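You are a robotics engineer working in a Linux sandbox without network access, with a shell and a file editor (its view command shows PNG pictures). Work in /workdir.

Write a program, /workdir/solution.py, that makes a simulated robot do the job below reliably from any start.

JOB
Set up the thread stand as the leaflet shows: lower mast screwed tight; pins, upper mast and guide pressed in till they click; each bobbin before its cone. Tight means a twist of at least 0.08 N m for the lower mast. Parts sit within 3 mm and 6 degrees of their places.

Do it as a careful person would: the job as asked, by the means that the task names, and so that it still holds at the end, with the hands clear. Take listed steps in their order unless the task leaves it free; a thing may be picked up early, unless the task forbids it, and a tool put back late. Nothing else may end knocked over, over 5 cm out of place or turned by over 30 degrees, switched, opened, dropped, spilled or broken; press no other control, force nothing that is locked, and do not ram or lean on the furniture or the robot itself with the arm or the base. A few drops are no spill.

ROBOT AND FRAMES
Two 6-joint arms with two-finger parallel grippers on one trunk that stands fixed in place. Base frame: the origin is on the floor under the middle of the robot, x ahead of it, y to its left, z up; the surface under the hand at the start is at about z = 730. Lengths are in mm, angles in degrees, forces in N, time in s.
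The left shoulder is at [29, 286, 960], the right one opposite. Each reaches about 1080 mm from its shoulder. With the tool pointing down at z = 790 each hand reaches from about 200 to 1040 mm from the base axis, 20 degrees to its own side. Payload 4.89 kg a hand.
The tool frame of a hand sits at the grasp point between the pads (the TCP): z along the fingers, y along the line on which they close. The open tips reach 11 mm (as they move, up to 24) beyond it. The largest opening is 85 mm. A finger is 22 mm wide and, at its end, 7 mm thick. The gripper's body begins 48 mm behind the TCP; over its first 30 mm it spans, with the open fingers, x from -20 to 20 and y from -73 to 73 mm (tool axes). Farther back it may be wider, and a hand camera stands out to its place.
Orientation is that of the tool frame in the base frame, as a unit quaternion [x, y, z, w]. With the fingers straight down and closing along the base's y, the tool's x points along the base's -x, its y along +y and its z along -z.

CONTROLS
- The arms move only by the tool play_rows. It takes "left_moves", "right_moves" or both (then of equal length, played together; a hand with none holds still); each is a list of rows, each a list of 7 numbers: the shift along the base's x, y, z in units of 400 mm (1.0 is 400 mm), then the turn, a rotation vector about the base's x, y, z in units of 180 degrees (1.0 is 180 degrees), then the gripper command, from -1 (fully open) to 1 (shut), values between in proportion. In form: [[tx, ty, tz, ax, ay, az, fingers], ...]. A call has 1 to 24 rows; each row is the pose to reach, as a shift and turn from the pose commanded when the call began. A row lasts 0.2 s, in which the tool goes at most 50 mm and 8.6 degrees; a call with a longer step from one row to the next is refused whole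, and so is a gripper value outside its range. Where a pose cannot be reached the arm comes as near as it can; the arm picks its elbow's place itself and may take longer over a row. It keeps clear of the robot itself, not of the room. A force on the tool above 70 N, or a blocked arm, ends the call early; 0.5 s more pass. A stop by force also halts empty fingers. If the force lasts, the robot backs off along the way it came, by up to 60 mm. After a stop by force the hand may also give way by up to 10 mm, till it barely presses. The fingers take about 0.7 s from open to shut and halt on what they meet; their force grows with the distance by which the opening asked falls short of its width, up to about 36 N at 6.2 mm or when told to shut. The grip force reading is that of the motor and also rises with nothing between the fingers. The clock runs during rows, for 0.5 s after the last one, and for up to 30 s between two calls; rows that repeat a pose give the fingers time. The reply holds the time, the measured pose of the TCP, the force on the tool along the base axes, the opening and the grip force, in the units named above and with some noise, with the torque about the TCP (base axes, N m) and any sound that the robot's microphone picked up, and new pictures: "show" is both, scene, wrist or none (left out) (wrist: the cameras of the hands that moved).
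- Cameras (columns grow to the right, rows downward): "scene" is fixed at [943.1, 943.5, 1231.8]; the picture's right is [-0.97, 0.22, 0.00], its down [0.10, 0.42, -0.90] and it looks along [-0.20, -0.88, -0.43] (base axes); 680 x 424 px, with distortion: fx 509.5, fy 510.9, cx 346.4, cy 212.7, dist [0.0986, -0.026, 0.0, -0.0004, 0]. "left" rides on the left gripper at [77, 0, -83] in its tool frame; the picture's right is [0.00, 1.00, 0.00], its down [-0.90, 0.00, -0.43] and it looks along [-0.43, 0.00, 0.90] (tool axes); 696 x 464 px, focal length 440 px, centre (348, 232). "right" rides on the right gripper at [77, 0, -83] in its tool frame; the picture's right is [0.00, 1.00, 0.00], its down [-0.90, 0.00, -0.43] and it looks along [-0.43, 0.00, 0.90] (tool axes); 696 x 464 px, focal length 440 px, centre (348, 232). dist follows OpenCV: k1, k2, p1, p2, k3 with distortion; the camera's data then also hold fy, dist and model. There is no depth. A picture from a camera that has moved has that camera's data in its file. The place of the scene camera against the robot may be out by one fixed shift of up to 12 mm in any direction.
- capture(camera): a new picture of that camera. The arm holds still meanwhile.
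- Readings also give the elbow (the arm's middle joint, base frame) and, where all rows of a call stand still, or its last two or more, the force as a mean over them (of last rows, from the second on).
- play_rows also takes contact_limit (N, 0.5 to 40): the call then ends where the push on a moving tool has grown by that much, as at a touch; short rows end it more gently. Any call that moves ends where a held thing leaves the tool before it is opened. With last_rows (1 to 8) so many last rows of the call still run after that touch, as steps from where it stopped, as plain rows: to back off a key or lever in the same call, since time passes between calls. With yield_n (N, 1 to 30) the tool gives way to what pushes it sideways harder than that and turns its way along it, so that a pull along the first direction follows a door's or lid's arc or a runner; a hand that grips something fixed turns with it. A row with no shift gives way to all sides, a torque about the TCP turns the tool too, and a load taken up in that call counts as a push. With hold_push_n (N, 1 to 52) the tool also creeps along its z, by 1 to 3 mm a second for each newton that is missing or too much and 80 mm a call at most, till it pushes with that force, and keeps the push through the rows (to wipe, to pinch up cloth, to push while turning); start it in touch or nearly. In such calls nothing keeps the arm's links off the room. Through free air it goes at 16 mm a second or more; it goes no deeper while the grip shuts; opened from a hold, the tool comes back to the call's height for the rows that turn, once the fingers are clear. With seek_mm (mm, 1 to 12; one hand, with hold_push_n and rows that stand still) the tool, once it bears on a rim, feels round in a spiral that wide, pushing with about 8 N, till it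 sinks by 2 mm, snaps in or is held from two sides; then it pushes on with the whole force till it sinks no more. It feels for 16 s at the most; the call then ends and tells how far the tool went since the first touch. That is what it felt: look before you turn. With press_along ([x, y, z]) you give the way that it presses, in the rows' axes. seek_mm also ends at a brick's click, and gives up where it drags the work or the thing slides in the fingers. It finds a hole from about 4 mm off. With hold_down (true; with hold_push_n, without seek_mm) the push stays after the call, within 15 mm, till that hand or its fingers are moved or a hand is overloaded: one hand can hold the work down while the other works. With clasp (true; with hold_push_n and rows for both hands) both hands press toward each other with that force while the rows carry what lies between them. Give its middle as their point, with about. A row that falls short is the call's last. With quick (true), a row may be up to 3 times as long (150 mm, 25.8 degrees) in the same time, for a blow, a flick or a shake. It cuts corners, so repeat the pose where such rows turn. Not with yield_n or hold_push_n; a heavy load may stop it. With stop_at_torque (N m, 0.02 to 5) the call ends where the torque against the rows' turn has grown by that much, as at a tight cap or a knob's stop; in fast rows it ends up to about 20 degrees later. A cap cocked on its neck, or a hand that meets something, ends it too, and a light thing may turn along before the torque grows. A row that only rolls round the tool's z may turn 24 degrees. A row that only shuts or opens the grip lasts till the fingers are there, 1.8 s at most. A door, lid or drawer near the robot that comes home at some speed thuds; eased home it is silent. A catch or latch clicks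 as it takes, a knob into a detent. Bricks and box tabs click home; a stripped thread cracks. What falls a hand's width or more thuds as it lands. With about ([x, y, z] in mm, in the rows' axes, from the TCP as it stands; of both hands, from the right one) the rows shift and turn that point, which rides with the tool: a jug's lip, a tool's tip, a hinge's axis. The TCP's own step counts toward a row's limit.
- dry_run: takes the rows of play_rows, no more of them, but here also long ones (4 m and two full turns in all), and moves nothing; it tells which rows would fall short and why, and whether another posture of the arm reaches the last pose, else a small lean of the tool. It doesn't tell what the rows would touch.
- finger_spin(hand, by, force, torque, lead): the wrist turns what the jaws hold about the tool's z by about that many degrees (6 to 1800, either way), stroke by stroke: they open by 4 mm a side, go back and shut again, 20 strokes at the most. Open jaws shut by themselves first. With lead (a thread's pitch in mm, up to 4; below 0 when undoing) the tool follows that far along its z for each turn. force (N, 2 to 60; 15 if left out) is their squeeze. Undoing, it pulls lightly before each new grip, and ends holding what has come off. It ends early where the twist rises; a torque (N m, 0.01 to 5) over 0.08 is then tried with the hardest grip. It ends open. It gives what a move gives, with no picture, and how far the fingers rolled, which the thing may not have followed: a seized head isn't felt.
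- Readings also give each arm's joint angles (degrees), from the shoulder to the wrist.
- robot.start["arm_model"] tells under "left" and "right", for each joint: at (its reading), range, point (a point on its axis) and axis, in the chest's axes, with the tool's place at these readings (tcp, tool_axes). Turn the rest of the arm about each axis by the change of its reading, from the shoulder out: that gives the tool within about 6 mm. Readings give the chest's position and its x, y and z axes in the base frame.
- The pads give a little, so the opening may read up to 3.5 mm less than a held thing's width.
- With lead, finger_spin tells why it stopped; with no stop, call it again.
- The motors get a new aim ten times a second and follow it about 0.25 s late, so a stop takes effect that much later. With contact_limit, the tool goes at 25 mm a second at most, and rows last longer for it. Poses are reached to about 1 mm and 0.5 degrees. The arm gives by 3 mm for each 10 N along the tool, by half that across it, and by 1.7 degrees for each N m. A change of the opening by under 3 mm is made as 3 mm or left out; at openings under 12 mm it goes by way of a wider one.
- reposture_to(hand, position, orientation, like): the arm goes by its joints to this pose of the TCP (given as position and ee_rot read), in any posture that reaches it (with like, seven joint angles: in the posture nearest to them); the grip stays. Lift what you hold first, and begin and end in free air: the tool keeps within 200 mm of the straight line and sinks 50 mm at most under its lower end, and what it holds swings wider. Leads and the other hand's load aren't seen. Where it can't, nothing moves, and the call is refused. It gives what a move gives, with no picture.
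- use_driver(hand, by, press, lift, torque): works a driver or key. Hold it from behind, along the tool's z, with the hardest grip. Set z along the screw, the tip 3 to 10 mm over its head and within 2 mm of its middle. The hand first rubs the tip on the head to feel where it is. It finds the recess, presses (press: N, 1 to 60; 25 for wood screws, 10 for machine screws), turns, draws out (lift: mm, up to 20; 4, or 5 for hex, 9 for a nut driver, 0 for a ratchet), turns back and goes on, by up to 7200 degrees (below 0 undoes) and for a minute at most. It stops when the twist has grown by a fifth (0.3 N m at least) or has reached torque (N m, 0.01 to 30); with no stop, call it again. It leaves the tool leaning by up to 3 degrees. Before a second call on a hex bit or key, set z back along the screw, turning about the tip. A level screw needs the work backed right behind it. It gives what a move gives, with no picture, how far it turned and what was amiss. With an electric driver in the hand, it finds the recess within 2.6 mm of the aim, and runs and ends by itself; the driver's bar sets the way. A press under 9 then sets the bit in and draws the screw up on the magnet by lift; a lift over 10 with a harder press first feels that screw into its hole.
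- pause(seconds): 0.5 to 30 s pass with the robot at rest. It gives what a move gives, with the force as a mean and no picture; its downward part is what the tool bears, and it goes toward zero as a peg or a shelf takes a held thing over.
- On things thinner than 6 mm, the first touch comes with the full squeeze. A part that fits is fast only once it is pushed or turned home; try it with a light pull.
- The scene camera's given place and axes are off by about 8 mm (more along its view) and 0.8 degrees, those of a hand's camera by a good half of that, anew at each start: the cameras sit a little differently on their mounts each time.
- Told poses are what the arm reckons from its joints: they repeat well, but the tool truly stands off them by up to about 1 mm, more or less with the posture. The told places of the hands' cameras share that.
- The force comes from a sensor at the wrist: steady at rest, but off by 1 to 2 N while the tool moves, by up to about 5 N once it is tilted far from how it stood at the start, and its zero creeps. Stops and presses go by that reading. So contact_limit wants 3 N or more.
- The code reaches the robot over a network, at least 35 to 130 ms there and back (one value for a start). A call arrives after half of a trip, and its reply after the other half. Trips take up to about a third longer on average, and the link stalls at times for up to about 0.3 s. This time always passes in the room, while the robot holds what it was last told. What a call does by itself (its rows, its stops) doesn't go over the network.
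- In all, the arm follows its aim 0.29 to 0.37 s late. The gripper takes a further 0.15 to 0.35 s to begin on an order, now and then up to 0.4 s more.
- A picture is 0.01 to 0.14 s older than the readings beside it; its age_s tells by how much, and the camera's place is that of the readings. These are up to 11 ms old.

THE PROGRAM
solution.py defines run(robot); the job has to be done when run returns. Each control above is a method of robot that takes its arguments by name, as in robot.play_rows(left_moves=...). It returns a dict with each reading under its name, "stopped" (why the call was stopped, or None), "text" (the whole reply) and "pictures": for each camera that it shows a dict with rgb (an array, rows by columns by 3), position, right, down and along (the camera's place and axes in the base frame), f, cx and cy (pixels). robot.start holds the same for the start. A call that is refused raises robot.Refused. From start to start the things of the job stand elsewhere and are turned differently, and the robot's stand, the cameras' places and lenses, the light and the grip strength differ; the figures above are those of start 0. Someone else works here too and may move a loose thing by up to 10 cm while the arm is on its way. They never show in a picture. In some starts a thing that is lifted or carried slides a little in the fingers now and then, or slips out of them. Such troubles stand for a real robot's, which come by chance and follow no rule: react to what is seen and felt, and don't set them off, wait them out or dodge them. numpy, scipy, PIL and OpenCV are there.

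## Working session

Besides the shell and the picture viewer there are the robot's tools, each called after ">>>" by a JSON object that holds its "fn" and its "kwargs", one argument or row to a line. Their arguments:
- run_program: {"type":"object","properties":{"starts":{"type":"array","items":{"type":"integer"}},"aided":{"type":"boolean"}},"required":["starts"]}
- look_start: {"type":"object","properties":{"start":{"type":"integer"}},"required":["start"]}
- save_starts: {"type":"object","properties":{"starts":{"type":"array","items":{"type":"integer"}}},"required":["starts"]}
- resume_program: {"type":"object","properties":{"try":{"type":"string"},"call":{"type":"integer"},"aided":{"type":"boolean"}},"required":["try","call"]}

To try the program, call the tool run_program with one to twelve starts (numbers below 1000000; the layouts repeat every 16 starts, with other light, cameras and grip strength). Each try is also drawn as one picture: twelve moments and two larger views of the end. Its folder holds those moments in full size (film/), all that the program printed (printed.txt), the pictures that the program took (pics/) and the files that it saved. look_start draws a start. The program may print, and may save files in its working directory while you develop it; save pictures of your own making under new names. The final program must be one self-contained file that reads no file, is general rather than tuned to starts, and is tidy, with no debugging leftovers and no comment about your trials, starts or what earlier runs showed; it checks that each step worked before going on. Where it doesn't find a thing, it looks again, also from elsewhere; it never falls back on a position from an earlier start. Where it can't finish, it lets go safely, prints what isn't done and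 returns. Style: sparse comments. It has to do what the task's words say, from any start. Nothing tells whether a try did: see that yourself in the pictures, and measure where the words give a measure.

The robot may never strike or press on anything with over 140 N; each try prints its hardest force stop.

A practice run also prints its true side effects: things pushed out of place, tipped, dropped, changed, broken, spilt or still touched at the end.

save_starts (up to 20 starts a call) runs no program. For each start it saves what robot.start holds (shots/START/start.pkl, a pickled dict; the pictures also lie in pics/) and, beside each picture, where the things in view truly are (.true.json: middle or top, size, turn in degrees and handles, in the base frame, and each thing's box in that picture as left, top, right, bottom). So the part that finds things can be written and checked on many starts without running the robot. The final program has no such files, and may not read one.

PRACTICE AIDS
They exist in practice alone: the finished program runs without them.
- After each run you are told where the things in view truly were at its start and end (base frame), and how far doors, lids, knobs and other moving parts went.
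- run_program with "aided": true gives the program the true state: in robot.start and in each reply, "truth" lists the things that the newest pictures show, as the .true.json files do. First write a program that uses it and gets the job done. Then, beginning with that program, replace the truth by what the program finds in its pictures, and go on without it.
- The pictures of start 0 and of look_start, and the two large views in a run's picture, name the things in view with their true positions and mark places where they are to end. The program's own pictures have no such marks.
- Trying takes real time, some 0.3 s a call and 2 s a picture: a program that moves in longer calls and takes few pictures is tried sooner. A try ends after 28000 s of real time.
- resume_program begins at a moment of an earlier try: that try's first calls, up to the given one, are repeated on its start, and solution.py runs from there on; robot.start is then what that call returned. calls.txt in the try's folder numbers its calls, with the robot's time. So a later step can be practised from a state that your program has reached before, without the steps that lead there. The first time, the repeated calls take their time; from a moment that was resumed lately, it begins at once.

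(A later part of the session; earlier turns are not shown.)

```bash
cd /workdir; cat src/00*.py src/10_geometry.py src/20_shapes.py
```

```text
"""Sets up the thread stand in the leaflet's order, by sight (hand cameras), touch and sound.

Lengths are in mm and angles in degrees. Poses are 4 x 4 matrices. The stand's frame lies on top of
its base, x along the row of pins and y towards the mast. A part's frame lies at its foot, z up.
"""
from dataclasses import dataclass

import cv2
import numpy as np
from numpy.linalg import inv, norm
from scipy.spatial.transform import Rotation

X, Y, Z = np.eye(3)


def unit(v):
    return v / np.maximum(norm(v, axis=-1, keepdims=True), 1e-9)


def pose(place=(0, 0, 0), axes=np.eye(3)):
    T = np.eye(4)
    T[:3, :3], T[:3, 3] = axes, place
    return T


def shift(x=0, y=0, z=0):
    return pose((x, y, z))


def turn(axis, degrees):
    return pose(axes=Rotation.from_rotvec(np.radians(degrees) * np.asarray(axis)).as_matrix())


def moved(T, by):
    return pose(T[:3, 3] + by, T[:3, :3])


def twisted(T, twist):
    """T shifted by twist[:3] and turned about its own origin by twist[3:] (radians)."""
    return pose(T[:3, 3] + twist[:3], Rotation.from_rotvec(twist[3:]).as_matrix() @ T[:3, :3])


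def twist_between(A, B):
    return np.r_[B[:3, 3] - A[:3, 3], Rotation.from_matrix(B[:3, :3] @ A[:3, :3].T).as_rotvec()]


def apply(T, points):
    return np.asarray(points, float) @ T[:3, :3].T + T[:3, 3]


def angle(a, b):
    return np.degrees(np.arctan2(norm(np.cross(a, b)), np.dot(a, b)))


def heading(v):
    return np.degrees(np.arctan2(v[1], v[0]))


def wrap(degrees):
    return (degrees + 180) % 360 - 180


def aligned(T, axis):
    """T turned the shortest way so that its z lies along axis."""
    return twisted(T, np.r_[0, 0, 0, unit(np.cross(T[:3, 2], axis)) * np.radians(angle(T[:3, 2], axis))])


def grid(*axes):
    return np.stack(np.meshgrid(*axes, indexing="ij"), -1).reshape(-1, len(axes)).astype(float)


# ---------------------------------------------------------------- the parts

class Turned:
    """A body of revolution. profile: (radius, height) from foot to top; rims: the circles that show as edges."""

    def __init__(self, profile, rims=(), place=np.eye(4)):
        self.radii, self.heights = np.array(profile, float).T
        self.rims, self.place, self.back = rims, place, inv(place)
        self.walls = [(a, b) for a, b in zip(profile, profile[1:]) if b[1] > a[1]]
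        self.levels = np.concatenate([np.linspace(a[1] + 0.3, b[1] - 0.3, 4) for a, b in self.walls])

    def hides(self, points, eye):
        """Tries each line of sight at some levels and where it passes nearest to the axis."""
        points = apply(self.back, points)
        ray = apply(self.back, eye) - points + 1e-6
        nearest = -np.sum((points * ray)[:, :2], 1) / np.sum(ray[:, :2] ** 2, 1)
        f = np.clip(np.c_[nearest, (self.levels - points[:, 2:]) / ray[:, 2:]], 0, 1)
        x, y, z = points.T[..., None] + f * ray.T[..., None]
        inside = np.hypot(x, y) < np.interp(z, self.heights, self.radii, 0, 0) - 0.3
        return np.any(inside & (f * norm(ray, axis=1)[:, None] > 0.8), 1)

    def outline(self, eye):
        """Points on the rims and flanks as seen from eye, and the edges' directions there."""
        eye = apply(inv(self.place), eye)
        near = unit(eye * [1, 1, 0] + 1e-6 * X)
        across = np.cross(Z, near)
        points, ways = [np.zeros((0, 3))], [np.zeros((0, 3))]
        for r, z in self.rims:
            t = np.linspace(0, 2 * np.pi, int(np.clip(3 * r, 16, 40)), endpoint=False)[:, None]
            points.append(z * Z + r * (np.cos(t) * near + np.sin(t) * across))
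            ways.append(np.cos(t) * across - np.sin(t) * near)
        for (r0, z0), (r1, z1) in self.walls:
            cos = (r0 + (r1 - r0) * (eye[2] - z0) / (z1 - z0)) / max(eye @ near, 1e-3)
            count = int(min((z1 - z0) * unit(eye - z0 * Z) @ near / 2, 20))
            for side in (-1, 1) if count > 1 and abs(cos) < 0.9 else ():
                out = cos * near + side * np.sqrt(1 - cos ** 2) * across
                way = (z1 - z0) * Z + (r1 - r0) * out
                points.append(z0 * Z + r0 * out + np.linspace(0, 1, count + 2)[1:-1, None] * way)
                ways.append(np.tile(unit(way), (count, 1)))
        return apply(self.place, np.vstack(points)), np.vstack(ways) @ self.place[:3, :3].T

    def solids(self):
        for (r0, z0), (r1, z1) in self.walls:
            cuts = np.linspace(0, 1, 1 + max(1, int(np.ceil(abs(r1 - r0) / 2.5))))
            for f0, f1 in zip(cuts, cuts[1:]):
                r = max(r0 + f0 * (r1 - r0), r0 + f1 * (r1 - r0))
                yield self.place @ shift(z=z0 + (f0 + f1) / 2 * (z1 - z0)), (r, 0, (f1 - f0) * (z1 - z0) / 2)


class Lines:
    """Flat rectangles (left, right, front, back) and circles (x, y, radius) in the plane z = 0."""

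    def __init__(self, rectangles=(), circles=(), spacing=6):
        points, ways = [], []
        for x0, x1, y0, y1 in rectangles:
            for way, line in ((X, grid(np.arange(x0 + 12, x1 - 11, spacing), [y0, y1], [0])),
                              (Y, grid([x0, x1], np.arange(y0 + 12, y1 - 11, spacing), [0]))):
                points.append(line)
                ways.append(np.tile(way, (len(line), 1)))
        t = np.linspace(0, 2 * np.pi, 20, endpoint=False)[:, None]
        for x, y, r in circles:
            points.append([x, y, 0] + r * (np.cos(t) * X + np.sin(t) * Y))
            ways.append(np.cos(t) * Y - np.sin(t) * X)
        self.points, self.ways = np.vstack(points), np.vstack(ways)

    def outline(self, eye):
        return self.points, self.ways


class Shape:
    def __init__(self, *pieces):
        self.pieces = pieces
        self.solids = [solid for piece in pieces for solid in piece.solids()]
        balls = []
        for place, (r, _, half) in self.solids:
            ring = [(0, 0)] if r < 8 else [(r - 3) * turn(Z, a)[:2, 0] for a in range(0, 360, 45)]
            for z in np.linspace(-half, half, 2 + int(half / 5)) * max(0, 1 - 3 / half):
                balls += [[*apply(place, [x, y, z]), min(r, 3)] for x, y in ring]
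        self.balls = np.array(balls)
        self.middle = self.balls[:, :3].mean(0)
        self.size = norm(self.balls[:, :3] - self.middle, axis=1).max() + 3
        self.top = pieces[0].heights[-1]

    def balls_at(self, T):
        return np.c_[apply(T, self.balls[:, :3]), self.balls[:, 3]]

    def outline(self, eye):
        points, ways = map(np.vstack, zip(*(piece.outline(eye) for piece in self.pieces)))
        shown = ~np.any([piece.hides(points, eye) for piece in self.pieces], 0)
        return points[shown], ways[shown]


def in_sight(points, eye, things):
    """Which of the points none of the things (shape, pose) hides."""
    shown, rays = np.ones(len(points), bool), unit(points - eye)
    for shape, T in things:
        if len(points) and norm(np.cross(rays, apply(T, shape.middle) - eye), axis=1).min() < shape.size:
            back = inv(T)
            for piece in shape.pieces:
                shown &= ~piece.hides(apply(back, points), apply(back, eye))
    return shown


def solids_of(things):
    return [(T @ place, half) for shape, T in things for place, half in shape.solids]


def box(x0, x1, y0, y1, z0, z1, frame=np.eye(4)):
    """A solid is a pose and half sizes; a half size of zero in y makes it a cylinder."""
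    return frame @ shift((x0 + x1) / 2, (y0 + y1) / 2, (z0 + z1) / 2), ((x1 - x0) / 2, (y1 - y0) / 2, (z1 - z0) / 2)


ROW, STUD_Y, PEG_Y = (-80, 0, 80), 54, -52
BASE_HEIGHT, MAT_HEIGHT, TABLE_Z = 16, 8.5, 730
BASE_GILDING = Lines([(-117.5, 117.5, -67.5, 67.5)], [(x, 0, 8.25) for x in ROW])
MAT_EDGES = Lines([(-422, 422, -157, 157)], spacing=12)
STUD = Shape(Turned([(4, 0), (4, 13.5)], [(3.3, 13.5)]))
PEG = Shape(Turned([(2.7, 0), (2.7, 15)], [(2.3, 15)]))
CUP = Shape(Turned([(11, 0), (11, 19)], [(11, 19)]))
RED, CREAM, TEAL = (-0.55, 0.9, -0.18), (0.45, 0.16, -0.25), (0.1, -0.43, -0.15)
WHITE, BLACK, STEEL = (0.5, 0.12, -0.15), (-0.75, 0.18, -0.15), (0, 0.16, -0.12)


@dataclass(eq=False)
class Kind:
    name: str
    shape: Shape
    colour: tuple       # log green, log red/green and log blue/green, less those of the mat
    hold: float         # the height on its axis at which it is gripped
    depth: float        # how far the fingertips go beyond that
    lying: float        # its tilt when it lies on its side
    travel: float       # how far it slides from first touch to its seat
    click: float = 0    # the push that snaps it in, if it snaps
    rack: Shape = None  # what it is stored in or on
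    thread: float = 0   # how much of the travel is made by screwing

    @property
    def width(self):
        body = self.shape.pieces[0]
        return 2 * np.interp(self.hold - self.depth, body.heights, body.radii)


@dataclass(eq=False)
class Part:
    kind: Kind
    pose: np.ndarray = None     # None while it is held or missing
    seated: bool = False


@dataclass
class Load:
    part: Part
    inside: np.ndarray          # the part's pose in the tool frame
    width: float

    def balls(self):
        return self.part.kind.shape.balls_at(self.inside)


CONE = Shape(Turned([(23, 0), (27.3, 7), (18.4, 87), (8.6, 89), (8.6, 95)], [(18.4, 87), (8.6, 95), (5.7, 95)]))
BOBBIN = Shape(Turned([(9.75, 0), (9.75, 11.2)], [(9.75, 1), (9.75, 10.9), (4, 10.9)]))
LOWER_MAST = Kind("lower mast", Shape(Turned([(12.7, 0), (12.7, 16), (7, 16), (7, 100)], [(12.7, 0), (12.7, 16), (7, 16), (7, 100), (4.3, 100)])),
                  STEEL, hold=82, depth=12, lying=94, travel=13.5, rack=STUD, thread=4)
PIN = Kind("pin", Shape(Turned([(4, 0), (4, 124.8), (2.8, 126)], [(3.9, 0.5), (3, 126)])),
           STEEL, hold=112, depth=10, lying=90, travel=12, click=21, rack=CUP)
HOLDER = Kind("cone holder", Shape(Turned([(24, 0), (24, 3), (15, 3), (11.5, 40)], [(24, 0), (24, 3), (4.1, 40)])),
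              WHITE, hold=30, depth=8, lying=109, travel=114)
CONES = [Kind(f"{name} cone", CONE, colour, hold=70, depth=12, lying=96, travel=110)
         for name, colour in (("red", RED), ("cream", CREAM), ("teal", TEAL))]
CAP = Kind("cap", Shape(Turned([(14, 0), (14, 2.5), (8.4, 2.5), (8.4, 19), (4, 21)], [(14, 0), (14, 2.5), (8.4, 19)])),
           BLACK, hold=12, depth=6, lying=109, travel=15)
BOBBINS = [Kind(f"{name} bobbin", BOBBIN, colour, hold=6, depth=3.5, lying=90, travel=15)
           for name, colour in (("red", RED), ("cream", CREAM), ("teal", TEAL))]
UPPER_MAST = Kind("upper mast", Shape(Turned([(3.9, 0), (3.9, 20), (6.9, 20), (6.9, 32), (5, 32), (5, 104), (3.4, 104), (3.4, 116)],
                                             [(3.9, 1), (6.9, 20), (6.9, 32), (5, 32), (5, 104), (2.6, 116)])),
                  STEEL, hold=90, depth=10, lying=92, travel=20, click=24, rack=CUP)
GUIDE = Kind("guide", Shape(Turned([(8.2, 0), (8.2, 16), (4, 18)], [(8.2, 16)]),
                            Turned([(1.5, 8), (1.5, 45)], place=shift(z=1.5) @ turn(X, 90)),
                            *[Turned([(1.5, 9), (1.5, 71)], place=shift(0, -54, 1.5) @ turn(Y, a)) for a in (90, -90)],
                            *[Turned([(8.8, 0), (8.8, 3)], [(8.8, 3), (4.2, 3)], shift(x, -54)) for x in ROW]),
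             (0.3, 0.12, -0.12), hold=11, depth=6, lying=195, travel=12, click=30)

# The leaflet's steps: what goes where in the stand's frame.
STEPS = [(LOWER_MAST, (0, STUD_Y, 0)),
         *[(PIN, (x, 0, -12)) for x in ROW],
         *[(HOLDER, (x, 0, 0)) for x in ROW],
         *[(cone, (x, 0, 4)) for cone, x in zip(CONES, ROW)],
         *[(CAP, (x, 0, 99)) for x in ROW],
         *[(bobbin, (x, PEG_Y, 0)) for bobbin, x in zip(BOBBINS, ROW)],
         (UPPER_MAST, (0, STUD_Y, 81)),
         (GUIDE, (0, STUD_Y, 185))]

cat: 'src/00*.py': No such file or directory
```

```bash
cd /workdir; cat src/30_arm.py src/40_room.py
```

```text
# ---------------------------------------------------------------- the robot

FINGERS_DOWN = turn(Y, 180)
CAMERA = shift(77.1, 0, -82.6) @ turn(Y, -25.4) @ turn(Z, 90)
WIDEST, PAD_HALF = 85, 11
UPPER_ARM, FOREARM, WRIST_ASIDE, WRIST_LINK, WRIST_TO_TCP = 425, 392, 134, 100, 242
SHOULDERS = {"left": np.array([60., 420, 960]), "right": np.array([60., -420, 960])}
ROW_MM, ROW_DEGREES, CALL_ROWS = 42, 8, 24
GIVE = 0.53                   # mm for each newton
STAND_OFF, SPARE = 70, 16     # how far back the hand takes its last look, and how much wider than a part it opens


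class Lost(Exception):
    """A step went wrong in a way that a fresh look may mend."""


def tool_turn(yaw, tilt):
    """Fingers down, then tilted forward (the camera sinks), then turned about the vertical."""
    return turn(Z, yaw) @ turn(Y, -tilt) @ FINGERS_DOWN


def fingertip(opening):
    """How far the tips stand beyond the TCP: they swing on 57 mm links."""
    return 24 - 57.15 * (1 - np.cos(np.arcsin(opening / 114.3 - 0.103)))


def hand_balls(opening):
    """Balls (x, y, z, radius) in the tool frame that fill the gripper and its camera."""
    y, z = opening / 2, fingertip(opening)
    finger = np.vstack([
        grid([-11, 0, 11], [y, y + 6.5], [z], [0]),
        grid([-7.5, 0, 7.5], [y + 3.5], z - np.arange(4, 36, 6), [3.5]),
        grid([-4, 4], [y + 7], z - np.arange(15, 46, 8), [6]),
        grid([-6, 6], [y + 22], [z - 48], [10]),
        grid([-13, 0, 13], [y / 2 + 9], [z / 2 - 50], [7]),
        grid([-14, -7, 0, 7, 14], [0, 10, 20], [-54], [6]),
        grid([0], [0, 18, 36, 42 + y / 4], [-68, -88], [21]),
    ])
    trunk = grid([0], [0], [-112, -140, -175, -210], [42])
    camera = [[45, 0, -112, 14], [62, 0, -102, 14], [82, 0, -94, 32]]
    return np.vstack([finger, finger * [1, -1, 1, 1], trunk, camera])


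def posture(side, poses):
    """For tool poses (n, 4, 4): how near each is to the arm's limits (1 or more: beyond them),
    the last joint's angle, and balls (n, k, 4) that fill the wrist and forearm."""
    mirror = np.array([1, 1 if side == "left" else -1, 1])
    tcp, x, z = (poses[:, :3, 3] - SHOULDERS[side]) * mirror, poses[:, :3, 0] * mirror, poses[:, :3, 2] * mirror
    wrist = tcp - WRIST_TO_TCP * z
    pan = np.arctan2(wrist[:, 1], wrist[:, 0]) + np.arcsin(np.minimum(WRIST_ASIDE / norm(wrist[:, :2], axis=1), 1))
    out = np.c_[np.cos(pan), np.sin(pan), 0 * pan]
    aside = np.cross(Z, out)
    link = unit(np.cross(z, aside))
    end = wrist - WRIST_LINK * link + WRIST_ASIDE * aside
    ahead, span = np.sum(end * out, 1), norm(end, axis=1)
    bend = np.arccos(np.clip((span ** 2 - UPPER_ARM ** 2 - FOREARM ** 2) / (2 * UPPER_ARM * FOREARM), -1, 1))
    lift = np.arctan2(ahead, end[:, 2]) - np.arctan2(FOREARM * np.sin(bend), UPPER_ARM + FOREARM * np.cos(bend))
    roll = np.degrees(np.arctan2(np.sum(np.cross(link, x) * z, 1), -np.sum(link * x, 1)))
    strain = np.max([(span - 740) / 72, (260 - ahead) / 150, (abs(roll) - 150) / 21,
                     (abs(np.sum(z * aside, 1)) - 0.7) / 0.23, 0 * span], axis=0)
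    elbow = UPPER_ARM * (np.sin(lift)[:, None] * out + np.cos(lift)[:, None] * Z)
    middles = [wrist, wrist + 30 * link, end - WRIST_ASIDE * aside, end - 65 * aside, end, end + 30 * aside]
    middles += [end + f * (elbow - end) for f in (0.2, 0.4, 0.6)]
    middles = np.stack(middles, 1) * mirror + SHOULDERS[side]
    return strain, roll, np.concatenate([middles, np.full(middles.shape[:2] + (1,), 52.)], 2)


def line(start, goal, extra_turn=0):
    """Closely spaced poses from start to goal; extra_turn sends the hand the other way round."""
    yaw = wrap(2 * np.degrees(np.arctan2(*Rotation.from_matrix(goal[:3, :3] @ start[:3, :3].T).as_quat()[2:])))
    rest = twist_between(start, pose(goal[:3, 3], turn(Z, -yaw)[:3, :3] @ goal[:3, :3]))
    yaw = np.radians(yaw + extra_turn)
    f = np.linspace(0, 1, 2 + int(max(norm(rest[:3]) / 10, np.hypot(yaw, norm(rest[3:])) / 0.06)))[:, None]
    poses = np.tile(start, (len(f), 1, 1))
    poses[:, :3, :3] = (Rotation.from_rotvec(f * yaw * Z) * Rotation.from_rotvec(f * rest[3:])).as_matrix() @ start[:3, :3]
    poses[:, :3, 3] += f * rest[:3]
    return poses


def paced(path, step):
    """Poses for rows along a path (its start left out), easing in and out."""
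    twists = [twist_between(A, B) for A, B in zip(path, path[1:])]
    effort = np.cumsum([0] + [max(norm(t[:3]) / step, np.degrees(norm(t[3:])) / ROW_DEGREES, 1e-6) for t in twists])
    pace = np.ones(int(np.ceil(effort[-1])))
    if len(pace) > 2:
        pace = np.r_[0.5, pace[1:], 0.5]
    spots = np.interp(np.cumsum(pace)[:-1] / pace.sum() * effort[-1], effort, np.arange(len(path)))
    return [twisted(path[int(s)], s % 1 * twists[int(s)]) for s in spots] + [path[-1]]


class Hand:
    def __init__(self, robot, side):
        self.robot, self.side = robot, side
        self.mount = np.eye(4)      # the camera's true pose in its told one
        self.calibrated = self.clicked = False
        self.load = None
        self.fingers = WIDEST
        self.note(robot.start)

    def note(self, reply, aim=None):
        """Takes in a reply. pose is where the tool is; aim is where it is told to be, and lies beyond in a push."""
        self.reply = reply
        self.clicked |= any(line.startswith("heard") and ("snap" in line or "click" in line) for line in reply["text"].splitlines())
        self.opening = reply[self.side + "_opening"]
        self.pose = pose(reply[self.side + "_position"], Rotation.from_quat(reply[self.side + "_ee_rot"]).as_matrix())
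        self.aim = self.pose if aim is None or reply["stopped"] else aim
        return reply

    def play(self, poses, **options):
        """Plays the poses as rows. Returns why they were stopped, or None."""
        for first in range(0, len(poses), CALL_ROWS):
            chunk = poses[first:first + CALL_ROWS]
            rows = [[*(twist_between(self.aim, T) / np.repeat([400, np.pi], 3)).tolist(), 1 - 2 * self.fingers / WIDEST] for T in chunk]
            try:
                self.note(self.robot.play_rows(**{self.side + "_moves": rows}, **options), None if "hold_push_n" in options else chunk[-1])
            except self.robot.Refused as refusal:
                raise Lost(f"a move was refused: {refusal}")
            if self.load and self.opening < self.load.width - 5:
                self.load = None
                raise Lost("it slipped out of the fingers")
            if self.reply["stopped"]:
                break
        return self.reply["stopped"]

    def follow(self, poses):
        """Moves through free air and lets the arm settle."""
        stopped = self.play(poses + poses[-1:])
        if stopped or norm(self.pose[:3, 3] - poses[-1][:3, 3]) > 6:
            raise Lost(f"the {self.side} arm fell short of its pose ({stopped})")

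    def move(self, goal, step=15):
        self.follow(paced(line(self.aim, goal), step))

    def feel(self, by, force, step=2.5):
        """Shifts the aim slowly by this much. True if the tool met something on the way."""
        poses = paced(line(self.aim, moved(self.aim, by)), step)
        return bool(self.play(poses + poses[-1:], contact_limit=force))

    def push_down(self, way, force):
        """Lowers the tool by way and on, so that it pushes with this force on what stops it there or before."""
        self.feel((self.pose[2, 3] - self.aim[2, 3] - way - GIVE * force - 1) * Z, force, 1.5 if way < 20 else 5)

    def relax(self):
        if norm(self.aim[:3, 3] - self.pose[:3, 3]) > 2:
            self.play([moved(self.aim, self.pose[:3, 3] - self.aim[:3, 3])])

    def set_fingers(self, opening):
        self.fingers = float(min(opening, WIDEST))
        if opening:
            self.load = None
        if abs(self.fingers - self.opening) > 3:
            self.play([self.aim])

    def back_off(self):
        self.relax()
        if self.fingers < 1 < self.opening:
            self.set_fingers(self.opening + SPARE)
        self.move(self.aim @ shift(z=-STAND_OFF), 12)

    def load_pose(self):
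        return self.pose @ self.load.inside

    def balls(self, poses, opening=None, load=None):
        """Balls (n, k, 4) that fill hand, load and forearm at these poses."""
        own = hand_balls(max(self.opening, self.fingers) if opening is None else opening)
        if load is not None:
            own = np.vstack([own, load])
        middles = np.einsum("nij,kj->nki", poses[:, :3, :3], own[:, :3]) + poses[:, None, :3, 3]
        radii = np.broadcast_to(own[:, 3:], middles.shape[:2] + (1,))
        return np.concatenate([np.concatenate([middles, radii], 2), posture(self.side, poses)[2]], 1)

    def snap(self):
        view = View(self.robot.capture(camera=self.side)["pictures"][self.side], self)
        self.pose = self.aim = view.tool
        return view


# ---------------------------------------------------------------- keeping clear

SPINS = np.array([turn(Z, spin) for spin in range(0, 360, 15)])


def clearance(balls, solids):
    """For balls (n, k, 4): the least gap to the solids, one figure for each of the n."""
    gap = np.full(balls.shape[:2], 60.)
    for place, (hx, hy, hz) in solids:
        reach = np.abs(place[:3, :3]) @ [hx, hy or hx, hz] + 30
        near = np.all(np.abs(balls[..., :3] - place[:3, 3]) < reach + balls[..., 3:], 2)
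        p = np.abs((balls[near, :3] - place[:3, 3]) @ place[:3, :3])
        q = p - [hx, hy, hz] if hy else np.c_[norm(p[:, :2], axis=1) - hx, p[:, 2] - hz]
        gap[near] = np.minimum(gap[near], norm(np.maximum(q, 0), axis=1) + np.minimum(q.max(1), 0) - balls[near, 3])
    return gap.min(1)


def furniture(mat):
    """The robot's own mount and the leaflet that stands behind the mat."""
    solids = [box(-200, 170, -590, 590, 700, 802)] + [(pose(shoulder - 40 * Z), (85, 0, 125)) for shoulder in SHOULDERS.values()]
    return solids + [box(-195, 195, 250, 400, -20, 110, mat), box(-213, 213, 0, 302, -25, 2, mat @ shift(0, 171, -8) @ turn(X, 60))]


def lifted(hand, T, height):
    """T raised to this height, and drawn in towards the shoulder if the arm could not reach it there."""
    T = moved(T, max(0, height - T[2, 3]) * Z)
    inward = unit((SHOULDERS[hand.side] - T[:3, 3]) * [1, 1, 0])
    options = np.array([moved(T, d * inward) for d in (0, 20, 40, 70, 100, 150, -40, -80)])
    return options[np.argmin(np.maximum(posture(hand.side, options)[0], 0.8))]


def swung(hand, path, drawn_in):
    """The path bent so that the wrist swings round the shoulder, drawn in by so much half way."""
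    wrist = (path[:, :2, 3] - WRIST_TO_TCP * path[:, :2, 2] - SHOULDERS[hand.side][:2]) @ [1, 1j]
    f = np.linspace(0, 1, len(path))
    radius = abs(wrist[0]) * (1 - f) + abs(wrist[-1]) * f - drawn_in * np.sin(np.pi * f)
    bent = radius * np.exp(1j * (np.angle(wrist[0]) * (1 - f) + np.angle(wrist[-1]) * f)) - wrist
    path = path.copy()
    path[:, :2, 3] += np.c_[bent.real, bent.imag]
    return path


def route(hand, goal, solids, lowest):
    """The lowest free way to goal (up, across, down) as poses for rows."""
    load = None if hand.load is None else hand.load.balls()

    def gaps(poses):
        return clearance(hand.balls(np.array(poses), load=load), solids)

    def workable(path):
        strain, roll, _ = posture(hand.side, path)
        return strain.max() < max(1, strain[0] + 0.02) and np.abs(np.diff(roll)).max() < 40

    start_gap, goal_gap = gaps([hand.aim, goal])
    low = max(lowest, min(hand.aim[2, 3], goal[2, 3]))
    for margin in (20, 8):
        for height in np.arange(low, 1180, 25):
            a, b = lifted(hand, hand.aim, height), lifted(hand, goal, height)
            straight = [line(a, b, extra) for extra in (0, 360, -360)]
            for across in filter(workable, straight + [swung(hand, p, d) for d in (0, 90, -70) for p in straight]):
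                legs = [line(hand.aim, a), across, line(b, goal)]
                path = np.concatenate(legs)
                away = norm(path[:, None, :3, 3] - [hand.aim[:3, 3], goal[:3, 3]], axis=2)
                wanted = np.minimum(margin, np.min([start_gap - 2, goal_gap - 2] + away * 0.08, 1))
                if workable(path) and np.all(gaps(path) >= wanted):
                    legs = [paced(leg, 30 if hand.load else ROW_MM) for leg in legs if np.ptp(leg, axis=0).max() > 1e-6]
                    return [T for leg in legs for T in leg + leg[-1:]] or [goal]
    raise Lost(f"no free way for the {hand.side} hand")


def viewpoints(hand, point, distance, solids, yaw=None, tilt=-15):
    """Free tool poses that have point in view, those first that come nearest to this yaw and tilt."""
    options = grid(np.arange(-180, 180, 15), [-28, -15, 0, 15, 30, 45], [0.8, 1, 1.25])
    poses = np.array([tool_turn((yaw or 0) + dy, t) for dy, t, _ in options])
    sight = CAMERA[:3, :3] @ unit(np.array([0, -0.1, 1]))
    poses[:, :3, 3] = point - distance * options[:, 2:] * (poses[:, :3, :3] @ sight) - poses[:, :3, :3] @ CAMERA[:3, 3]
    strain, roll, _ = posture(hand.side, poses)
    turning = abs(roll - posture(hand.side, hand.aim[None])[1]) / 150 if yaw is None else abs(options[:, 0]) / 60
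    cost = turning + abs(options[:, 1] - tilt) / 15 + 5 * abs(options[:, 2] - 1) + strain
    poses = poses[[i for i in np.argsort(cost) if strain[i] < 0.85][:120]]
    return poses[clearance(hand.balls(poses, WIDEST), solids) > 20] if len(poses) else poses


def grips(kind):
    """Ways to hold a part, the plainest first: a cost, and the tool's poses in the part's frame all round its axis."""
    options = [(abs(tilt - 2) / 20 + less / 4, tilt, kind.depth - less) for tilt in (*range(-60, 61, 10), -75, 75, -90)
               for less in (0, 2, 4, 7, 10, 13, 16) if kind.depth - less > -4.5]
    for cost, tilt, depth in sorted(options):
        yield cost, SPINS @ shift(z=kind.hold) @ tool_turn(0, tilt) @ shift(z=depth - fingertip(kind.width))


def stance(hand, kind, place, grasps, rise, ground, solids):
    """For each grasp on a part at place: how awkward it is to come in, and to lift the part by rise (inf: not at all)."""
    tools = place @ grasps
    poses = np.array([tools @ shift(z=-d) for d in np.linspace(0, STAND_OFF, 4)] + [shift(z=h) @ tools for h in (rise / 2, rise + 10)])
    strain = posture(hand.side, poses.reshape(-1, 4, 4))[0].reshape(len(poses), -1).max(0)
    cost = np.where(strain < 0.9, 2 * strain ** 2, np.inf)
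    fine = np.flatnonzero(strain < 0.9)
    if len(fine):
        cost[fine[clearance(hand.balls(tools[fine], kind.width + 8), ground + solids_of([(kind.shape, place)])) < 1.5]] = np.inf
        fine = np.flatnonzero(np.isfinite(cost))
    if len(fine):
        gap = clearance(hand.balls(poses[:, fine].reshape(-1, 4, 4), kind.width + SPARE), solids).reshape(len(poses), -1).min(0)
        cost[fine] += np.where(gap > 2.5, 3 * np.maximum(1 - gap / 16, 0) ** 2, np.inf)
    return cost
```

```bash
cd /workdir; cat src/50_vision.py src/60_job.py
```

```text
# ---------------------------------------------------------------- seeing

class View:
    def __init__(self, picture, hand):
        self.picture, self.hand, self.opening = picture, hand, hand.opening
        axes = Rotation.from_matrix(np.c_[picture["right"], picture["down"], picture["along"]]).as_matrix()
        self.told = pose(picture["position"], axes)
        self.tool = self.told @ inv(CAMERA)
        self.lens = np.array([[picture["f"], 0, picture["cx"]], [0, picture["f"], picture["cy"]], [0, 0, 1]])
        self.maps = {}

    @property
    def camera(self):
        return self.told @ self.hand.mount

    def project(self, points):
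        camera = self.camera
        q = (points - camera[:3, 3]) @ camera[:3, :3]
        return np.clip(q[..., :2] / np.maximum(q[..., 2:], 1), -1.5, 1.5) * self.lens[0, 0] + self.lens[:2, 2]

    def map(self, name):
        if name not in self.maps:
            self.maps[name] = self.unhidden(name == "around load") if name in ("open", "around load") else self.filtered(name)
        return self.maps[name]

    def read(self, name, pixels):
        flat = np.float32(pixels).reshape(-1, pixels.shape[-2], 2)
        values = cv2.remap(self.map(name), flat, None, cv2.INTER_LINEAR)
        return values.reshape(pixels.shape[:-1] + values.shape[2:])

    def sees(self, points):
        return self.read("open", self.project(points)) > 0.9

    def unhidden(self, holding):
        """1 where the fingers don't hide the scene."""
        mask = np.zeros(self.picture["rgb"].shape[:2], np.float32)
        mask[4:-4, 4:-4] = 1
        y, z = self.opening / 2, fingertip(self.opening)
        back = 6 if holding else -12
        for block in (grid([back, 12], [y - 0.5, y + 14], [z + 1, z - 50]),
                      grid([back, 14], [y + 6, y + 36], [z - 38, z - 60]),
                      np.r_[grid([back * 1.7, 20], [y + 14], [z - 34]), grid([back * 1.7, 20], [y / 2 + 4], [-60])]):
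            for side in (-1, 1):
                corners = self.project(apply(self.tool, block * [1, side, 1]))
                cv2.fillConvexPoly(mask, cv2.convexHull(np.int32(corners)), 0)
        return mask

    def filtered(self, name):
        rgb = cv2.GaussianBlur(np.float32(self.picture["rgb"]), (0, 0), 0.7)
        if name == "tone":
            return np.sqrt(rgb + 4)
        if name == "gilt":
            return cv2.morphologyEx((rgb[..., 0] + rgb[..., 1]) / 2 - rgb[..., 2], cv2.MORPH_TOPHAT, np.ones((11, 11))) / 40
        r, g, b = cv2.split(np.log(rgb + 6))
        if name == "colour":
            return cv2.merge([g, r - g, b - g])
        lit = np.clip((b - np.median(b) + 0.3) / 0.5, 0, 1)
        warm, cool = np.percentile((b - r)[lit > 0.5], (25, 96))
        return lit * np.clip((b - r - warm) / max(cool - warm, 0.3), 0, 1)


def match_edges(view, shape, T, reach, held, screens):
    """Looks across each edge of the shape at pose T for the picture's edge (for the gilding: its line).
    Returns the points, the pixels a millimetre's move of each would make, the misses in pixels and the strengths."""
    camera = view.camera
    points, ways = shape.outline(apply(inv(T), camera[:3, 3]))
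    points, ways = apply(T, points), ways @ T[:3, :3].T
    pixels = view.project(points)
    keep = (view.read("around load" if held else "open", pixels) > 0.9) & in_sight(points, camera[:3, 3], screens)
    points, ways, pixels = points[keep], ways[keep], pixels[keep]
    if not len(points):
        return points, points, np.zeros(0), np.zeros(0)
    along = unit(view.project(points + 0.1 * ways) - pixels)
    across = along[:, ::-1] * [1, -1]
    offsets = np.arange(-reach - 1, reach + 1.1, 0.5)
    probes = pixels[:, None] + offsets[:, None] * across[:, None]
    if shape is BASE_GILDING:
        signal = sum(view.read("gilt", probes + d * along[:, None]) for d in (-1, 0, 1)) / 3
        signal = (signal[:, :-2] + signal[:, 1:-1] + signal[:, 2:]) / 3
    elif shape is MAT_EDGES:
        blue = view.read("blue", probes)
        signal = 8 * abs(blue[:, 2:] - blue[:, :-2])
    else:
        tone = sum(view.read("tone", probes + d * along[:, None]) for d in (-1, 0, 1)) / 3
        signal = norm(tone[:, 2:] - tone[:, :-2], axis=2) / 0.6
    before, middle, after, offsets = signal[:, :-2], signal[:, 1:-1], signal[:, 2:], offsets[2:-2]
    peaks = np.where((middle >= before) & (middle > after), middle / (middle + 1), 0)
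    pick = np.arange(len(points)), np.argmax(peaks * np.exp(-0.5 * (offsets / reach) ** 2), 1)
    bow = np.maximum(2 * middle[pick] - before[pick] - after[pick], 1e-6)
    miss = offsets[pick[1]] + np.clip(0.25 * (after[pick] - before[pick]) / bow, -0.25, 0.25)
    pull = np.stack([np.sum((view.project(points + 0.1 * d) - pixels) * across, 1) for d in (X, Y, Z)], 1) / 0.1
    return points, pull, miss, np.minimum(2 * peaks[pick], 1)


def fit(shape, T, views, leeway, reaches=(5, 4, 3, 2, 2), screens=(), pivot=0, held=False, hand=None):
    """Draws the shape from pose T onto the views' edges. leeway: how far it may be off along and about x, y, z (of the
    tool if held, else of the base frame), turning at the height pivot. With a hand, its camera's mount is fitted too.
    Returns the pose and the share of its edges that the pictures bear out."""
    frame = views[0].tool[:3, :3] if held else np.eye(3)
    spread = np.r_[leeway[:3], np.radians(leeway[3:])]
    prior = np.zeros((12, 12))
    prior[:6, :6] = np.kron(np.eye(2), frame.T) / spread[:, None]
    prior[6:, 6:] = np.diag(np.repeat([1 / 5, 1 / 0.01] if hand else [1e4, 1e4], 3))
    start = now = T @ shift(z=pivot)
    for reach in reaches:
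        rows, misses, strengths = [], [], []
        for view in views:
            points, pull, miss, strength = match_edges(view, shape, now @ shift(z=-pivot), reach, held, screens)
            axes, eye = view.camera[:3, :3], view.camera[:3, 3]
            rows.append(np.c_[pull, np.cross(points - now[:3, 3], pull), -pull @ axes, -np.cross(points - eye, pull) @ axes])
            misses.append(miss)
            strengths.append(strength)
        if sum(map(len, rows)) < 12:
            return T, 0
        rows, misses, strengths = np.vstack(rows), np.concatenate(misses), np.concatenate(strengths)
        back = prior @ np.r_[twist_between(now, start), twist_between(hand.mount, np.eye(4)) if hand else np.zeros(6)]
        step = np.zeros(12)
        for slack in (reach, reach / 2, reach / 4, reach / 4):
            weights = strengths / (1 + ((misses - rows @ step) / slack) ** 2) / 2
            step = np.linalg.solve(rows.T * weights @ rows + prior.T @ prior, rows.T * weights @ misses + prior.T @ back)
        now = twisted(now, step[:6])
        if hand:
            hand.mount = hand.mount @ twisted(np.eye(4), step[6:])
    return now @ shift(z=-pivot), np.mean(strengths * np.exp(-0.5 * (misses - rows @ step) ** 2))


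class Plan:
    """The views drawn onto level planes over a frame, in square cells; rows run along its y."""
    PAD = 80

    def __init__(self, views, frame, half, cell):
        self.views, self.frame, self.half, self.cell = views, frame, np.array(half), cell
        self.size = tuple(int(2 * h / cell) + 1 for h in half)
        self.slices = {}

    def place(self, spot):
        return self.frame @ shift(*np.array(spot) * self.cell - self.half)

    def draw(self, view, name, height=0):
        warp = view.lens @ (inv(view.camera) @ self.place((0, 0)) @ shift(z=height))[:3, [0, 1, 3]] * [self.cell, self.cell, 1]
        return cv2.warpPerspective(view.map(name), warp, self.size, flags=cv2.INTER_LINEAR | cv2.WARP_INVERSE_MAP)

    def match(self, name, level, pattern, reach, yaws):
        """Slides and turns pattern(x, y) over the mean of a map, less level. Returns the best pose."""
        seen = [self.draw(view, "open") for view in self.views]
        plan = sum(s * (np.minimum(self.draw(v, name), 1) - level) for s, v in zip(seen, self.views)) / np.maximum(sum(seen), 1)
        x, y = np.meshgrid(*[np.arange(-(reach // self.cell), reach // self.cell + 1) * self.cell] * 2)
        found = []
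        for yaw in yaws:
            c, s = turn(Z, yaw)[:2, 0]
            match = cv2.filter2D(plan, -1, np.float32(pattern(c * x + s * y, c * y - s * x)), borderType=cv2.BORDER_CONSTANT)
            found.append((match.max(), cv2.minMaxLoc(match)[3], yaw))
        _, spot, yaw = max(found)
        return self.place(spot) @ turn(Z, yaw)

    def edges(self, height):
        """The edges on which the views agree at this height, as vectors of twice the gradient's angle."""
        if height not in self.slices:
            total, count = 0, 0.5
            for view in self.views:
                seen, tone = cv2.erode(self.draw(view, "open", height), None), self.draw(view, "tone", height)
                gx, gy = cv2.Sobel(tone, -1, 1, 0, scale=1 / 8), cv2.Sobel(tone, -1, 0, 1, scale=1 / 8)
                a, b = (gx * gx - gy * gy) @ np.ones(3, np.float32), (gx * gy) @ np.full(3, 2, np.float32)
                total, count = total + np.array([a, b]) * (seen / (cv2.magnitude(a, b) + 0.2)), count + seen
            self.slices[height] = np.pad(total / count, ((0, 0), (self.PAD,) * 2, (self.PAD,) * 2))
        return self.slices[height]

    def points(self):
        return apply(self.frame, grid(*(np.arange(n) * self.cell - h for n, h in zip(self.size, self.half)), [0]))

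    def candidates(self, shape, rests, allowed, count):
        """The poses, each one of the rests slid over the plan, at which the shape's outline from above fits best."""
        scores = np.zeros((len(rests), *self.size[::-1]), np.float32)
        for score, rest in zip(scores, rests):
            points, ways = shape.outline(apply(inv(rest), 3000 * Z))
            points, ways = apply(rest, points), ways @ rest[:3, :3].T
            level = abs(ways[:, 2]) < 0.75
            for (x, y, z), way in zip(points[level], ways[level]):
                i, j = self.PAD + round(y / self.cell), self.PAD + round(x / self.cell)
                a, b = self.edges(4 * round(z / 4))[:, i:i + self.size[1], j:j + self.size[0]]
                twice = 2 * np.arctan2(way[1], way[0])
                cv2.scaleAdd(a, -np.cos(twice) / level.sum(), score, score)
                cv2.scaleAdd(b, -np.sin(twice) / level.sum(), score, score)
        best = scores.max(0) * allowed.reshape(self.size).T
        peaks = np.argwhere((best == cv2.dilate(best, np.ones((11, 11)))) & (best > 0.2))
        peaks = peaks[np.argsort(-best[tuple(peaks.T)])][:count]
        return [self.place((j, i)) @ rests[scores[:, i, j].argmax()] for i, j in peaks]


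def facing_robot(T):
    """T or T turned half round, whichever has its y point away from the robot."""
    return T if T[:2, 1] @ T[:2, 3] > 0 else T @ turn(Z, 180)


def find_mat(views):
    def pattern(x, y):
        beyond = np.maximum(abs(x) - 422, abs(y) - 157)
        inside, around = beyond < 0, (beyond > 0) & (beyond < 40)
        return inside / inside.sum() - around / around.sum()

    plan = Plan(views, shift(630, 0, TABLE_Z + MAT_HEIGHT), (560, 1100), 10)
    return facing_robot(plan.match("blue", 0.3, pattern, 540, range(0, 180, 2)))


def find_base(view, mat):
    def pattern(x, y):
        off = np.min([abs(np.maximum(abs(x) - 117.5, abs(y) - 67.5))] + [abs(np.hypot(x - u, y) - 8.25) for u in ROW], 0)
        line, halo = np.exp(-(off / 2.5) ** 2), np.exp(-(off / 9) ** 2)
        return line / line.sum() - halo / halo.sum()

    base = Plan([view], mat @ shift(z=BASE_HEIGHT), (330, 250), 2).match("gilt", 0, pattern, 150, range(-90, 90, 2))
    return fit(BASE_GILDING, base, [view], (10, 10, 10, 1, 1, 3), (8, 6, 4, 3, 2))


def resting(shape, tilt, yaw_step, ground):
    """Poses of a shape with this tilt that touch the height ground, its middle over the origin."""
    T = turn(X, tilt) @ shift(*-shape.middle)
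    lowest = min(apply(T @ p.place, np.c_[0 * p.radii, side * p.radii, p.heights])[:, 2].min() for p in shape.pieces for side in (-1, 1))
    return [turn(Z, yaw) @ moved(T, (ground - lowest) * Z) for yaw in range(0, 360, yaw_step)]


def best_views(kind, T, views, count=6):
    """The nearest of the views that show most of a part."""
    body = apply(T, kind.shape.balls[:, :3])
    showing = [view for view in views if view.sees(body).mean() > 0.7]
    return sorted(showing, key=lambda view: norm(view.camera[:3, 3] - T[:3, 3]))[:count]


def colour_match(kind, T, views, mat):
    """How well the colour at T, against that of the mat close by, suits this kind: 0 to 1."""
    ground = apply(mat, grid(np.arange(-410, 411, 12), np.arange(-145, 146, 12), [0]))
    ground = ground[np.argsort(norm(ground - T[:3, 3], axis=1))]
    colours = []
    for view in views:
        body, around = apply(T, kind.shape.balls[:, :3]), view.project(ground[view.sees(ground)][:500].tolist() + [T[:3, 3]])
        around = view.read("colour", around)
        around = around[around[:, 2] - around[:, 1] >= np.median(around[:, 2] - around[:, 1])][:100]
        colours.append(np.median(view.read("colour", view.project(body[view.sees(body)])), 0) - np.median(around, 0))
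    return np.exp(-0.5 * np.sum(((np.median(colours, 0) - kind.colour) / [0.8, 0.4, 0.5]) ** 2))


# ---------------------------------------------------------------- knowing the table

SURVEY = ((-360, -70), (-360, 130), (-120, 100), (120, 100), (360, 130), (360, -70), (120, -90), (-120, -90))


class Bench:
    """What stands where, and the looking that keeps this up to date."""

    def __init__(self, robot):
        self.robot = robot
        self.hands = [Hand(robot, side) for side in SHOULDERS]
        self.hand = self.mat = self.stand = None
        self.parts = [Part(kind) for kind, _ in STEPS]
        self.racks = []

    def missing(self):
        held = [hand.load.part for hand in self.hands if hand.load]
        return [part for part in self.parts if part.pose is None and part not in held]

    def things(self, but=None):
        things = [(part.kind.shape, part.pose) for part in self.parts if part.pose is not None and part is not but]
        if self.stand is not None:
            things += [(STUD, self.stand @ shift(0, STUD_Y))] + [(PEG, self.stand @ shift(x, PEG_Y)) for x in ROW]
        return things + self.racks

    def ground(self):
        """The table, the mat and the stand's base."""
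        solids = [box(-2000, 2000, -2000, 2000, -100, -MAT_HEIGHT, self.mat), box(-430, 430, -165, 165, -20, 0, self.mat)]
        return solids + ([] if self.stand is None else [box(-123, 123, -73, 73, -BASE_HEIGHT, 0, self.stand)])

    def obstacles(self, hand, but=None):
        solids = furniture(self.mat) + solids_of(self.things(but))
        other = self.hands[hand is self.hands[0]]
        if hand is self.hand:
            solids += [(pose(b[:3]), (b[3] + 15, 0, b[3] + 15)) for b in other.balls(other.pose[None])[0] if b[3] > 20]
        return solids

    def travel(self, goal, hand=None):
        """An empty hand crosses above everything; a load is carried as low as is free."""
        hand = hand or self.hand
        near = norm(goal[:3, 3] - hand.pose[:3, 3]) < 60
        lowest = 0 if near or hand.load and not self.missing() else self.mat[2, 3] + 170
        hand.follow(route(hand, goal, self.ground() + self.obstacles(hand), lowest))

    def look(self, point, distance, **wishes):
        """A view of point from about this distance, in a list that is empty if the hand can't get one."""
        solids = self.obstacles(self.hand) + [box(-2000, 2000, -2000, 2000, -20, 120, self.mat)]
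        for goal in viewpoints(self.hand, point, distance, solids, **wishes)[:4]:
            try:
                self.travel(goal)
                return [self.hand.snap()]
            except Lost:
                continue
        return []

    def survey(self, spots, distance=390, tilt=-28):
        return [view for x, y in spots for view in self.look(apply(self.mat, [x, y, 0]), distance, tilt=tilt)]

    def park(self, hand):
        """Draws the hand in and swings it outwards until it is well away from the mat."""
        side = 1 if hand.side == "left" else -1
        for swing in range(-15, 76, 15):
            goal = shift(*SHOULDERS[hand.side]) @ turn(Z, side * swing) @ shift(400, 0, 170) @ FINGERS_DOWN
            x, y, _ = apply(inv(self.mat), goal[:3, 3])
            if np.hypot(max(abs(x) - 450, 0), max(abs(y - 50) - 230, 0)) > 330:
                break
        if norm(goal[:3, 3] - hand.pose[:3, 3]) > 20:
            self.travel(goal, hand)

    def use(self, hand):
        if hand is not self.hand:
            self.park(self.hands[hand is self.hands[0]])
            self.hand = hand
        if self.stand is not None and not hand.calibrated:
            self.calibrate(self.survey(((-130, 50), (130, 50), (0, -100))))

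    def move_stand(self, stand):
        for part in self.parts:
            if part.seated:
                part.pose = stand @ inv(self.stand) @ part.pose
        self.stand = stand

    def check_stand(self, view):
        """Refines the stand's pose by a view. False if the view doesn't show it there."""
        screens = self.things() + ([(self.hand.load.part.kind.shape, view.tool @ self.hand.load.inside)] if self.hand.load else [])
        stand, support = fit(BASE_GILDING, self.stand, [view], (1.5, 1.5, 0.3, 0.02, 0.02, 0.3), (8, 6, 4, 3, 2), screens)
        print("  stand %.2f" % support, (stand[:3, 3] - self.stand[:3, 3]).round(1), end="")  #D
        if support > 0.6:
            self.move_stand(stand)
        return support > 0.6

    def find_stand(self):
        """Finds the stand anew, from high above."""
        for view in self.survey([apply(inv(self.mat), self.stand[:3, 3])[:2]], 450):
            stand, support = find_base(view, self.mat)
            if support > 0.4:
                yaw = wrap(2 * (heading(stand[:3, 0]) - heading(self.stand[:3, 0]))) / 2
                self.move_stand(pose([*stand[:2, 3], self.stand[2, 3]], (turn(Z, yaw) @ self.stand)[:3, :3]))
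                self.check_stand(view)

    def calibrate(self, views):
        """Finds how the camera truly sits on the hand, from views of the base's gilding from all round."""
        middle = self.stand[:3, 3]
        outward = heading(middle - SHOULDERS[self.hand.side])
        for yaw, tilt, distance in ((140, 15, 280), (70, -15, 300), (0, 30, 300), (-70, -15, 300), (-140, 15, 280)):
            views += self.look(middle, distance, yaw=outward + yaw, tilt=tilt)
        stand, support = fit(BASE_GILDING, self.stand, views, (10, 10, 5, 0.05, 0.05, 2), (12, 10, 8, 6, 4, 3, 2, 2),
                             self.things(), hand=self.hand)
        print("calib", self.hand.side, len(views), round(support, 2), stand[:3, 3].round(1), round(heading(stand[:3, 0]), 2))  #D
        if support < 0.5:
            self.hand.mount = np.eye(4)
            raise Lost(f"the {self.hand.side} camera doesn't see the base well")
        self.move_stand(stand)
        self.hand.calibrated = True

    def get_bearings(self):
        """Finds the mat and the base, looking farther afield if need be, and then the parts."""
        views = [View(self.robot.start["pictures"][hand.side], hand) for hand in self.hands]
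        self.mat = find_mat(views)
        for afield in ([], [(600, 600), (650, 100)], [(650, -100), (600, -600)], [(350, 800), (850, 300)]):
            spots = [np.array([x, y, TABLE_Z]) for x, y in afield]
            middle = np.mean(spots, 0) if spots else self.mat[:3, 3]
            self.use(min(self.hands, key=lambda hand: norm(SHOULDERS[hand.side] - middle)))
            views += [view for spot in spots for view in self.look(spot, 520)]
            self.mat = find_mat(views)
            above = self.survey([(0, 0)], 500)
            views += above
            self.mat = find_mat(views)
            stand, support = find_base(above[0], self.mat) if above else (None, 0)
            if support > 0.55:
                break
        else:
            raise Lost("the base is nowhere in sight")
        self.stand = facing_robot(stand)
        views = above + self.survey(SURVEY)
        self.calibrate(views)
        self.mat[2, 3] = self.stand[2, 3] - BASE_HEIGHT
        self.mat = fit(MAT_EDGES, self.mat, views, (15, 15, 0.01, 0.01, 0.01, 3), (24, 16, 12, 8, 5, 3))[0]
        print("mat", (inv(self.stand) @ self.mat)[:3, 3].round(1))  #D
        self.spot(views)
        if self.missing():
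            self.search()

    def level(self, kind, T):
        """T set upright on the table, mat or base if it nearly is so, else None."""
        if angle(T[:3, 2], Z) < (3 if kind.shape.size > 40 else 9):
            for top in self.mat[2, 3] + np.array([-MAT_HEIGHT, 0, BASE_HEIGHT]):
                if abs(T[2, 3] - top) < 2.5:
                    return moved(aligned(T, Z), (top - T[2, 3]) * Z)

    def refit(self, part, T, views, reaches=(5, 4, 3, 2, 2)):
        """A loose part's pose near T by these views, and how well they bear it out."""
        kind, screens = part.kind, self.things(part)
        upright = self.level(kind, T)
        if upright is None:
            return fit(kind.shape, T, views, (3, 3, 3, 5, 5, 5), reaches, screens, kind.shape.middle[2])
        sway = 1.5 if kind.rack else 0.1
        return fit(kind.shape, T if kind.rack else upright, views, (3, 3, 0.3, sway, sway, 3), reaches, screens)

    def guesses(self, plan, kind, fallen):
        """Likely poses of a part: standing or leaning over an edge, or else fallen."""
        points = plan.points()
        off_mat, off_base = (np.max(abs(apply(inv(frame), points)[:, :2]) - half, 1)
                             for frame, half in ((self.mat, (430, 165)), (self.stand, (123, 73))))
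        x, y, _ = apply(inv(self.mat), points).T
        free = (abs(x) > 215) | (y < 172)
        for part in self.parts:
            if part.pose is not None and not part.seated:
                free &= norm((points - apply(part.pose, part.kind.shape.middle))[:, :2], axis=1) > 10
        shape, fine = kind.shape, 3 if kind is GUIDE else 360
        standing = Shape(*shape.pieces, *kind.rack.pieces) if kind.rack else shape
        grounds = [(0, (off_mat < 6) & (off_base > -6), off_base), (-MAT_HEIGHT, off_mat > -12, off_mat), (BASE_HEIGHT, off_base < 6, None)]
        for ground, region, off_step in grounds[:3 if fallen else 1 if kind is GUIDE else 2]:
            tries = [(standing, resting(shape, 0, fine, ground), region)]
            if shape.size < 35 and off_step is not None and (fallen or ground):
                leaning = resting(shape, 18, 90, ground) + resting(shape, 33, 90, ground)
                tries.append((shape, leaning, region & (off_step < 20)))
            if fallen:
                tries.append((shape, resting(shape, kind.lying, int(np.clip(240 / shape.size, 3, 12)), ground), region))
            for outline, rests, allowed in tries:
                yield from plan.candidates(outline, rests, allowed & free, 12 if outline is not shape else 5)

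    def spot(self, views):
        """Finds missing parts in the views, by outline and colour; the best-seen get first claim on a place."""
        plan = Plan(views, self.mat @ shift(0, 45), (500, 270), 2)
        for fallen in (False, True):
            found, seen = [], {}
            for part in {part.kind: part for part in self.missing()}.values():
                kind = part.kind
                if kind.shape not in seen:
                    seen[kind.shape] = []
                    for T in self.guesses(plan, kind, fallen):
                        near = best_views(kind, T, views)
                        screens = self.things() + [(kind.rack, T)] * bool(kind.rack and T[2, 2] > 0.9)
                        T, support = fit(kind.shape, T, near, (4, 4, 3, 6, 6, 4), (5, 4, 3, 2), screens, kind.shape.middle[2])
                        if support > 0.55:
                            seen[kind.shape].append((T, support, near))
                found += [(support * colour_match(kind, T, near, self.mat) ** 0.5, kind, T, near) for T, support, near in seen[kind.shape]]
            for score, kind, T, near in sorted(found, key=lambda f: -f[0]):
                part = next((part for part in self.missing() if part.kind is kind), None)
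                balls = kind.shape.balls_at(T)[None]
                others = [(p.kind.shape, p.pose) for p in self.parts if p.pose is not None]
                if part and score > 0.58 and clearance(balls, solids_of(others))[0] > -2.5 and clearance(balls, self.ground())[0] > -5:
                    part.pose = self.refit(part, T, near)[0]
                    self.hand.reply["time_s"] < 70 and score > 0.7 or print("  spot", kind.name, round(score, 2), apply(inv(self.stand), part.pose[:3, 3]).round(), round(angle(part.pose[:3, 2], Z)))  #D
                    if kind.rack and T[2, 2] > 0.9 and all(norm(T[:2, 3] - R[:2, 3]) > 10 for _, R in self.racks):
                        self.racks.append((kind.rack, aligned(part.pose, Z)))

    def review(self, views):
        """Checks the loose parts against the views; one that is not where it was becomes missing."""
        for part in self.parts:
            near = [] if part.pose is None or part.seated else best_views(part.kind, part.pose, views)
            if near:
                T, support = self.refit(part, part.pose, near)
                part.pose = T if support > 0.55 else None

    def search(self, point=None):
        """Looks for what is missing: round point if one is given, then all over the mat, then aslant."""
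        rounds = [(SURVEY, 390, -28), (SURVEY, 330, 15)]
        if point is not None:
            middle = apply(inv(self.mat), point)[:2]
            rounds.insert(0, (middle + [(-90, -50), (90, -50), (0, 90)], 330, -28))
        views = []
        for spots, distance, tilt in rounds:
            views += self.survey(spots, distance, tilt)
            self.review(views)
            self.spot(views)
            if not self.missing():
                break
```

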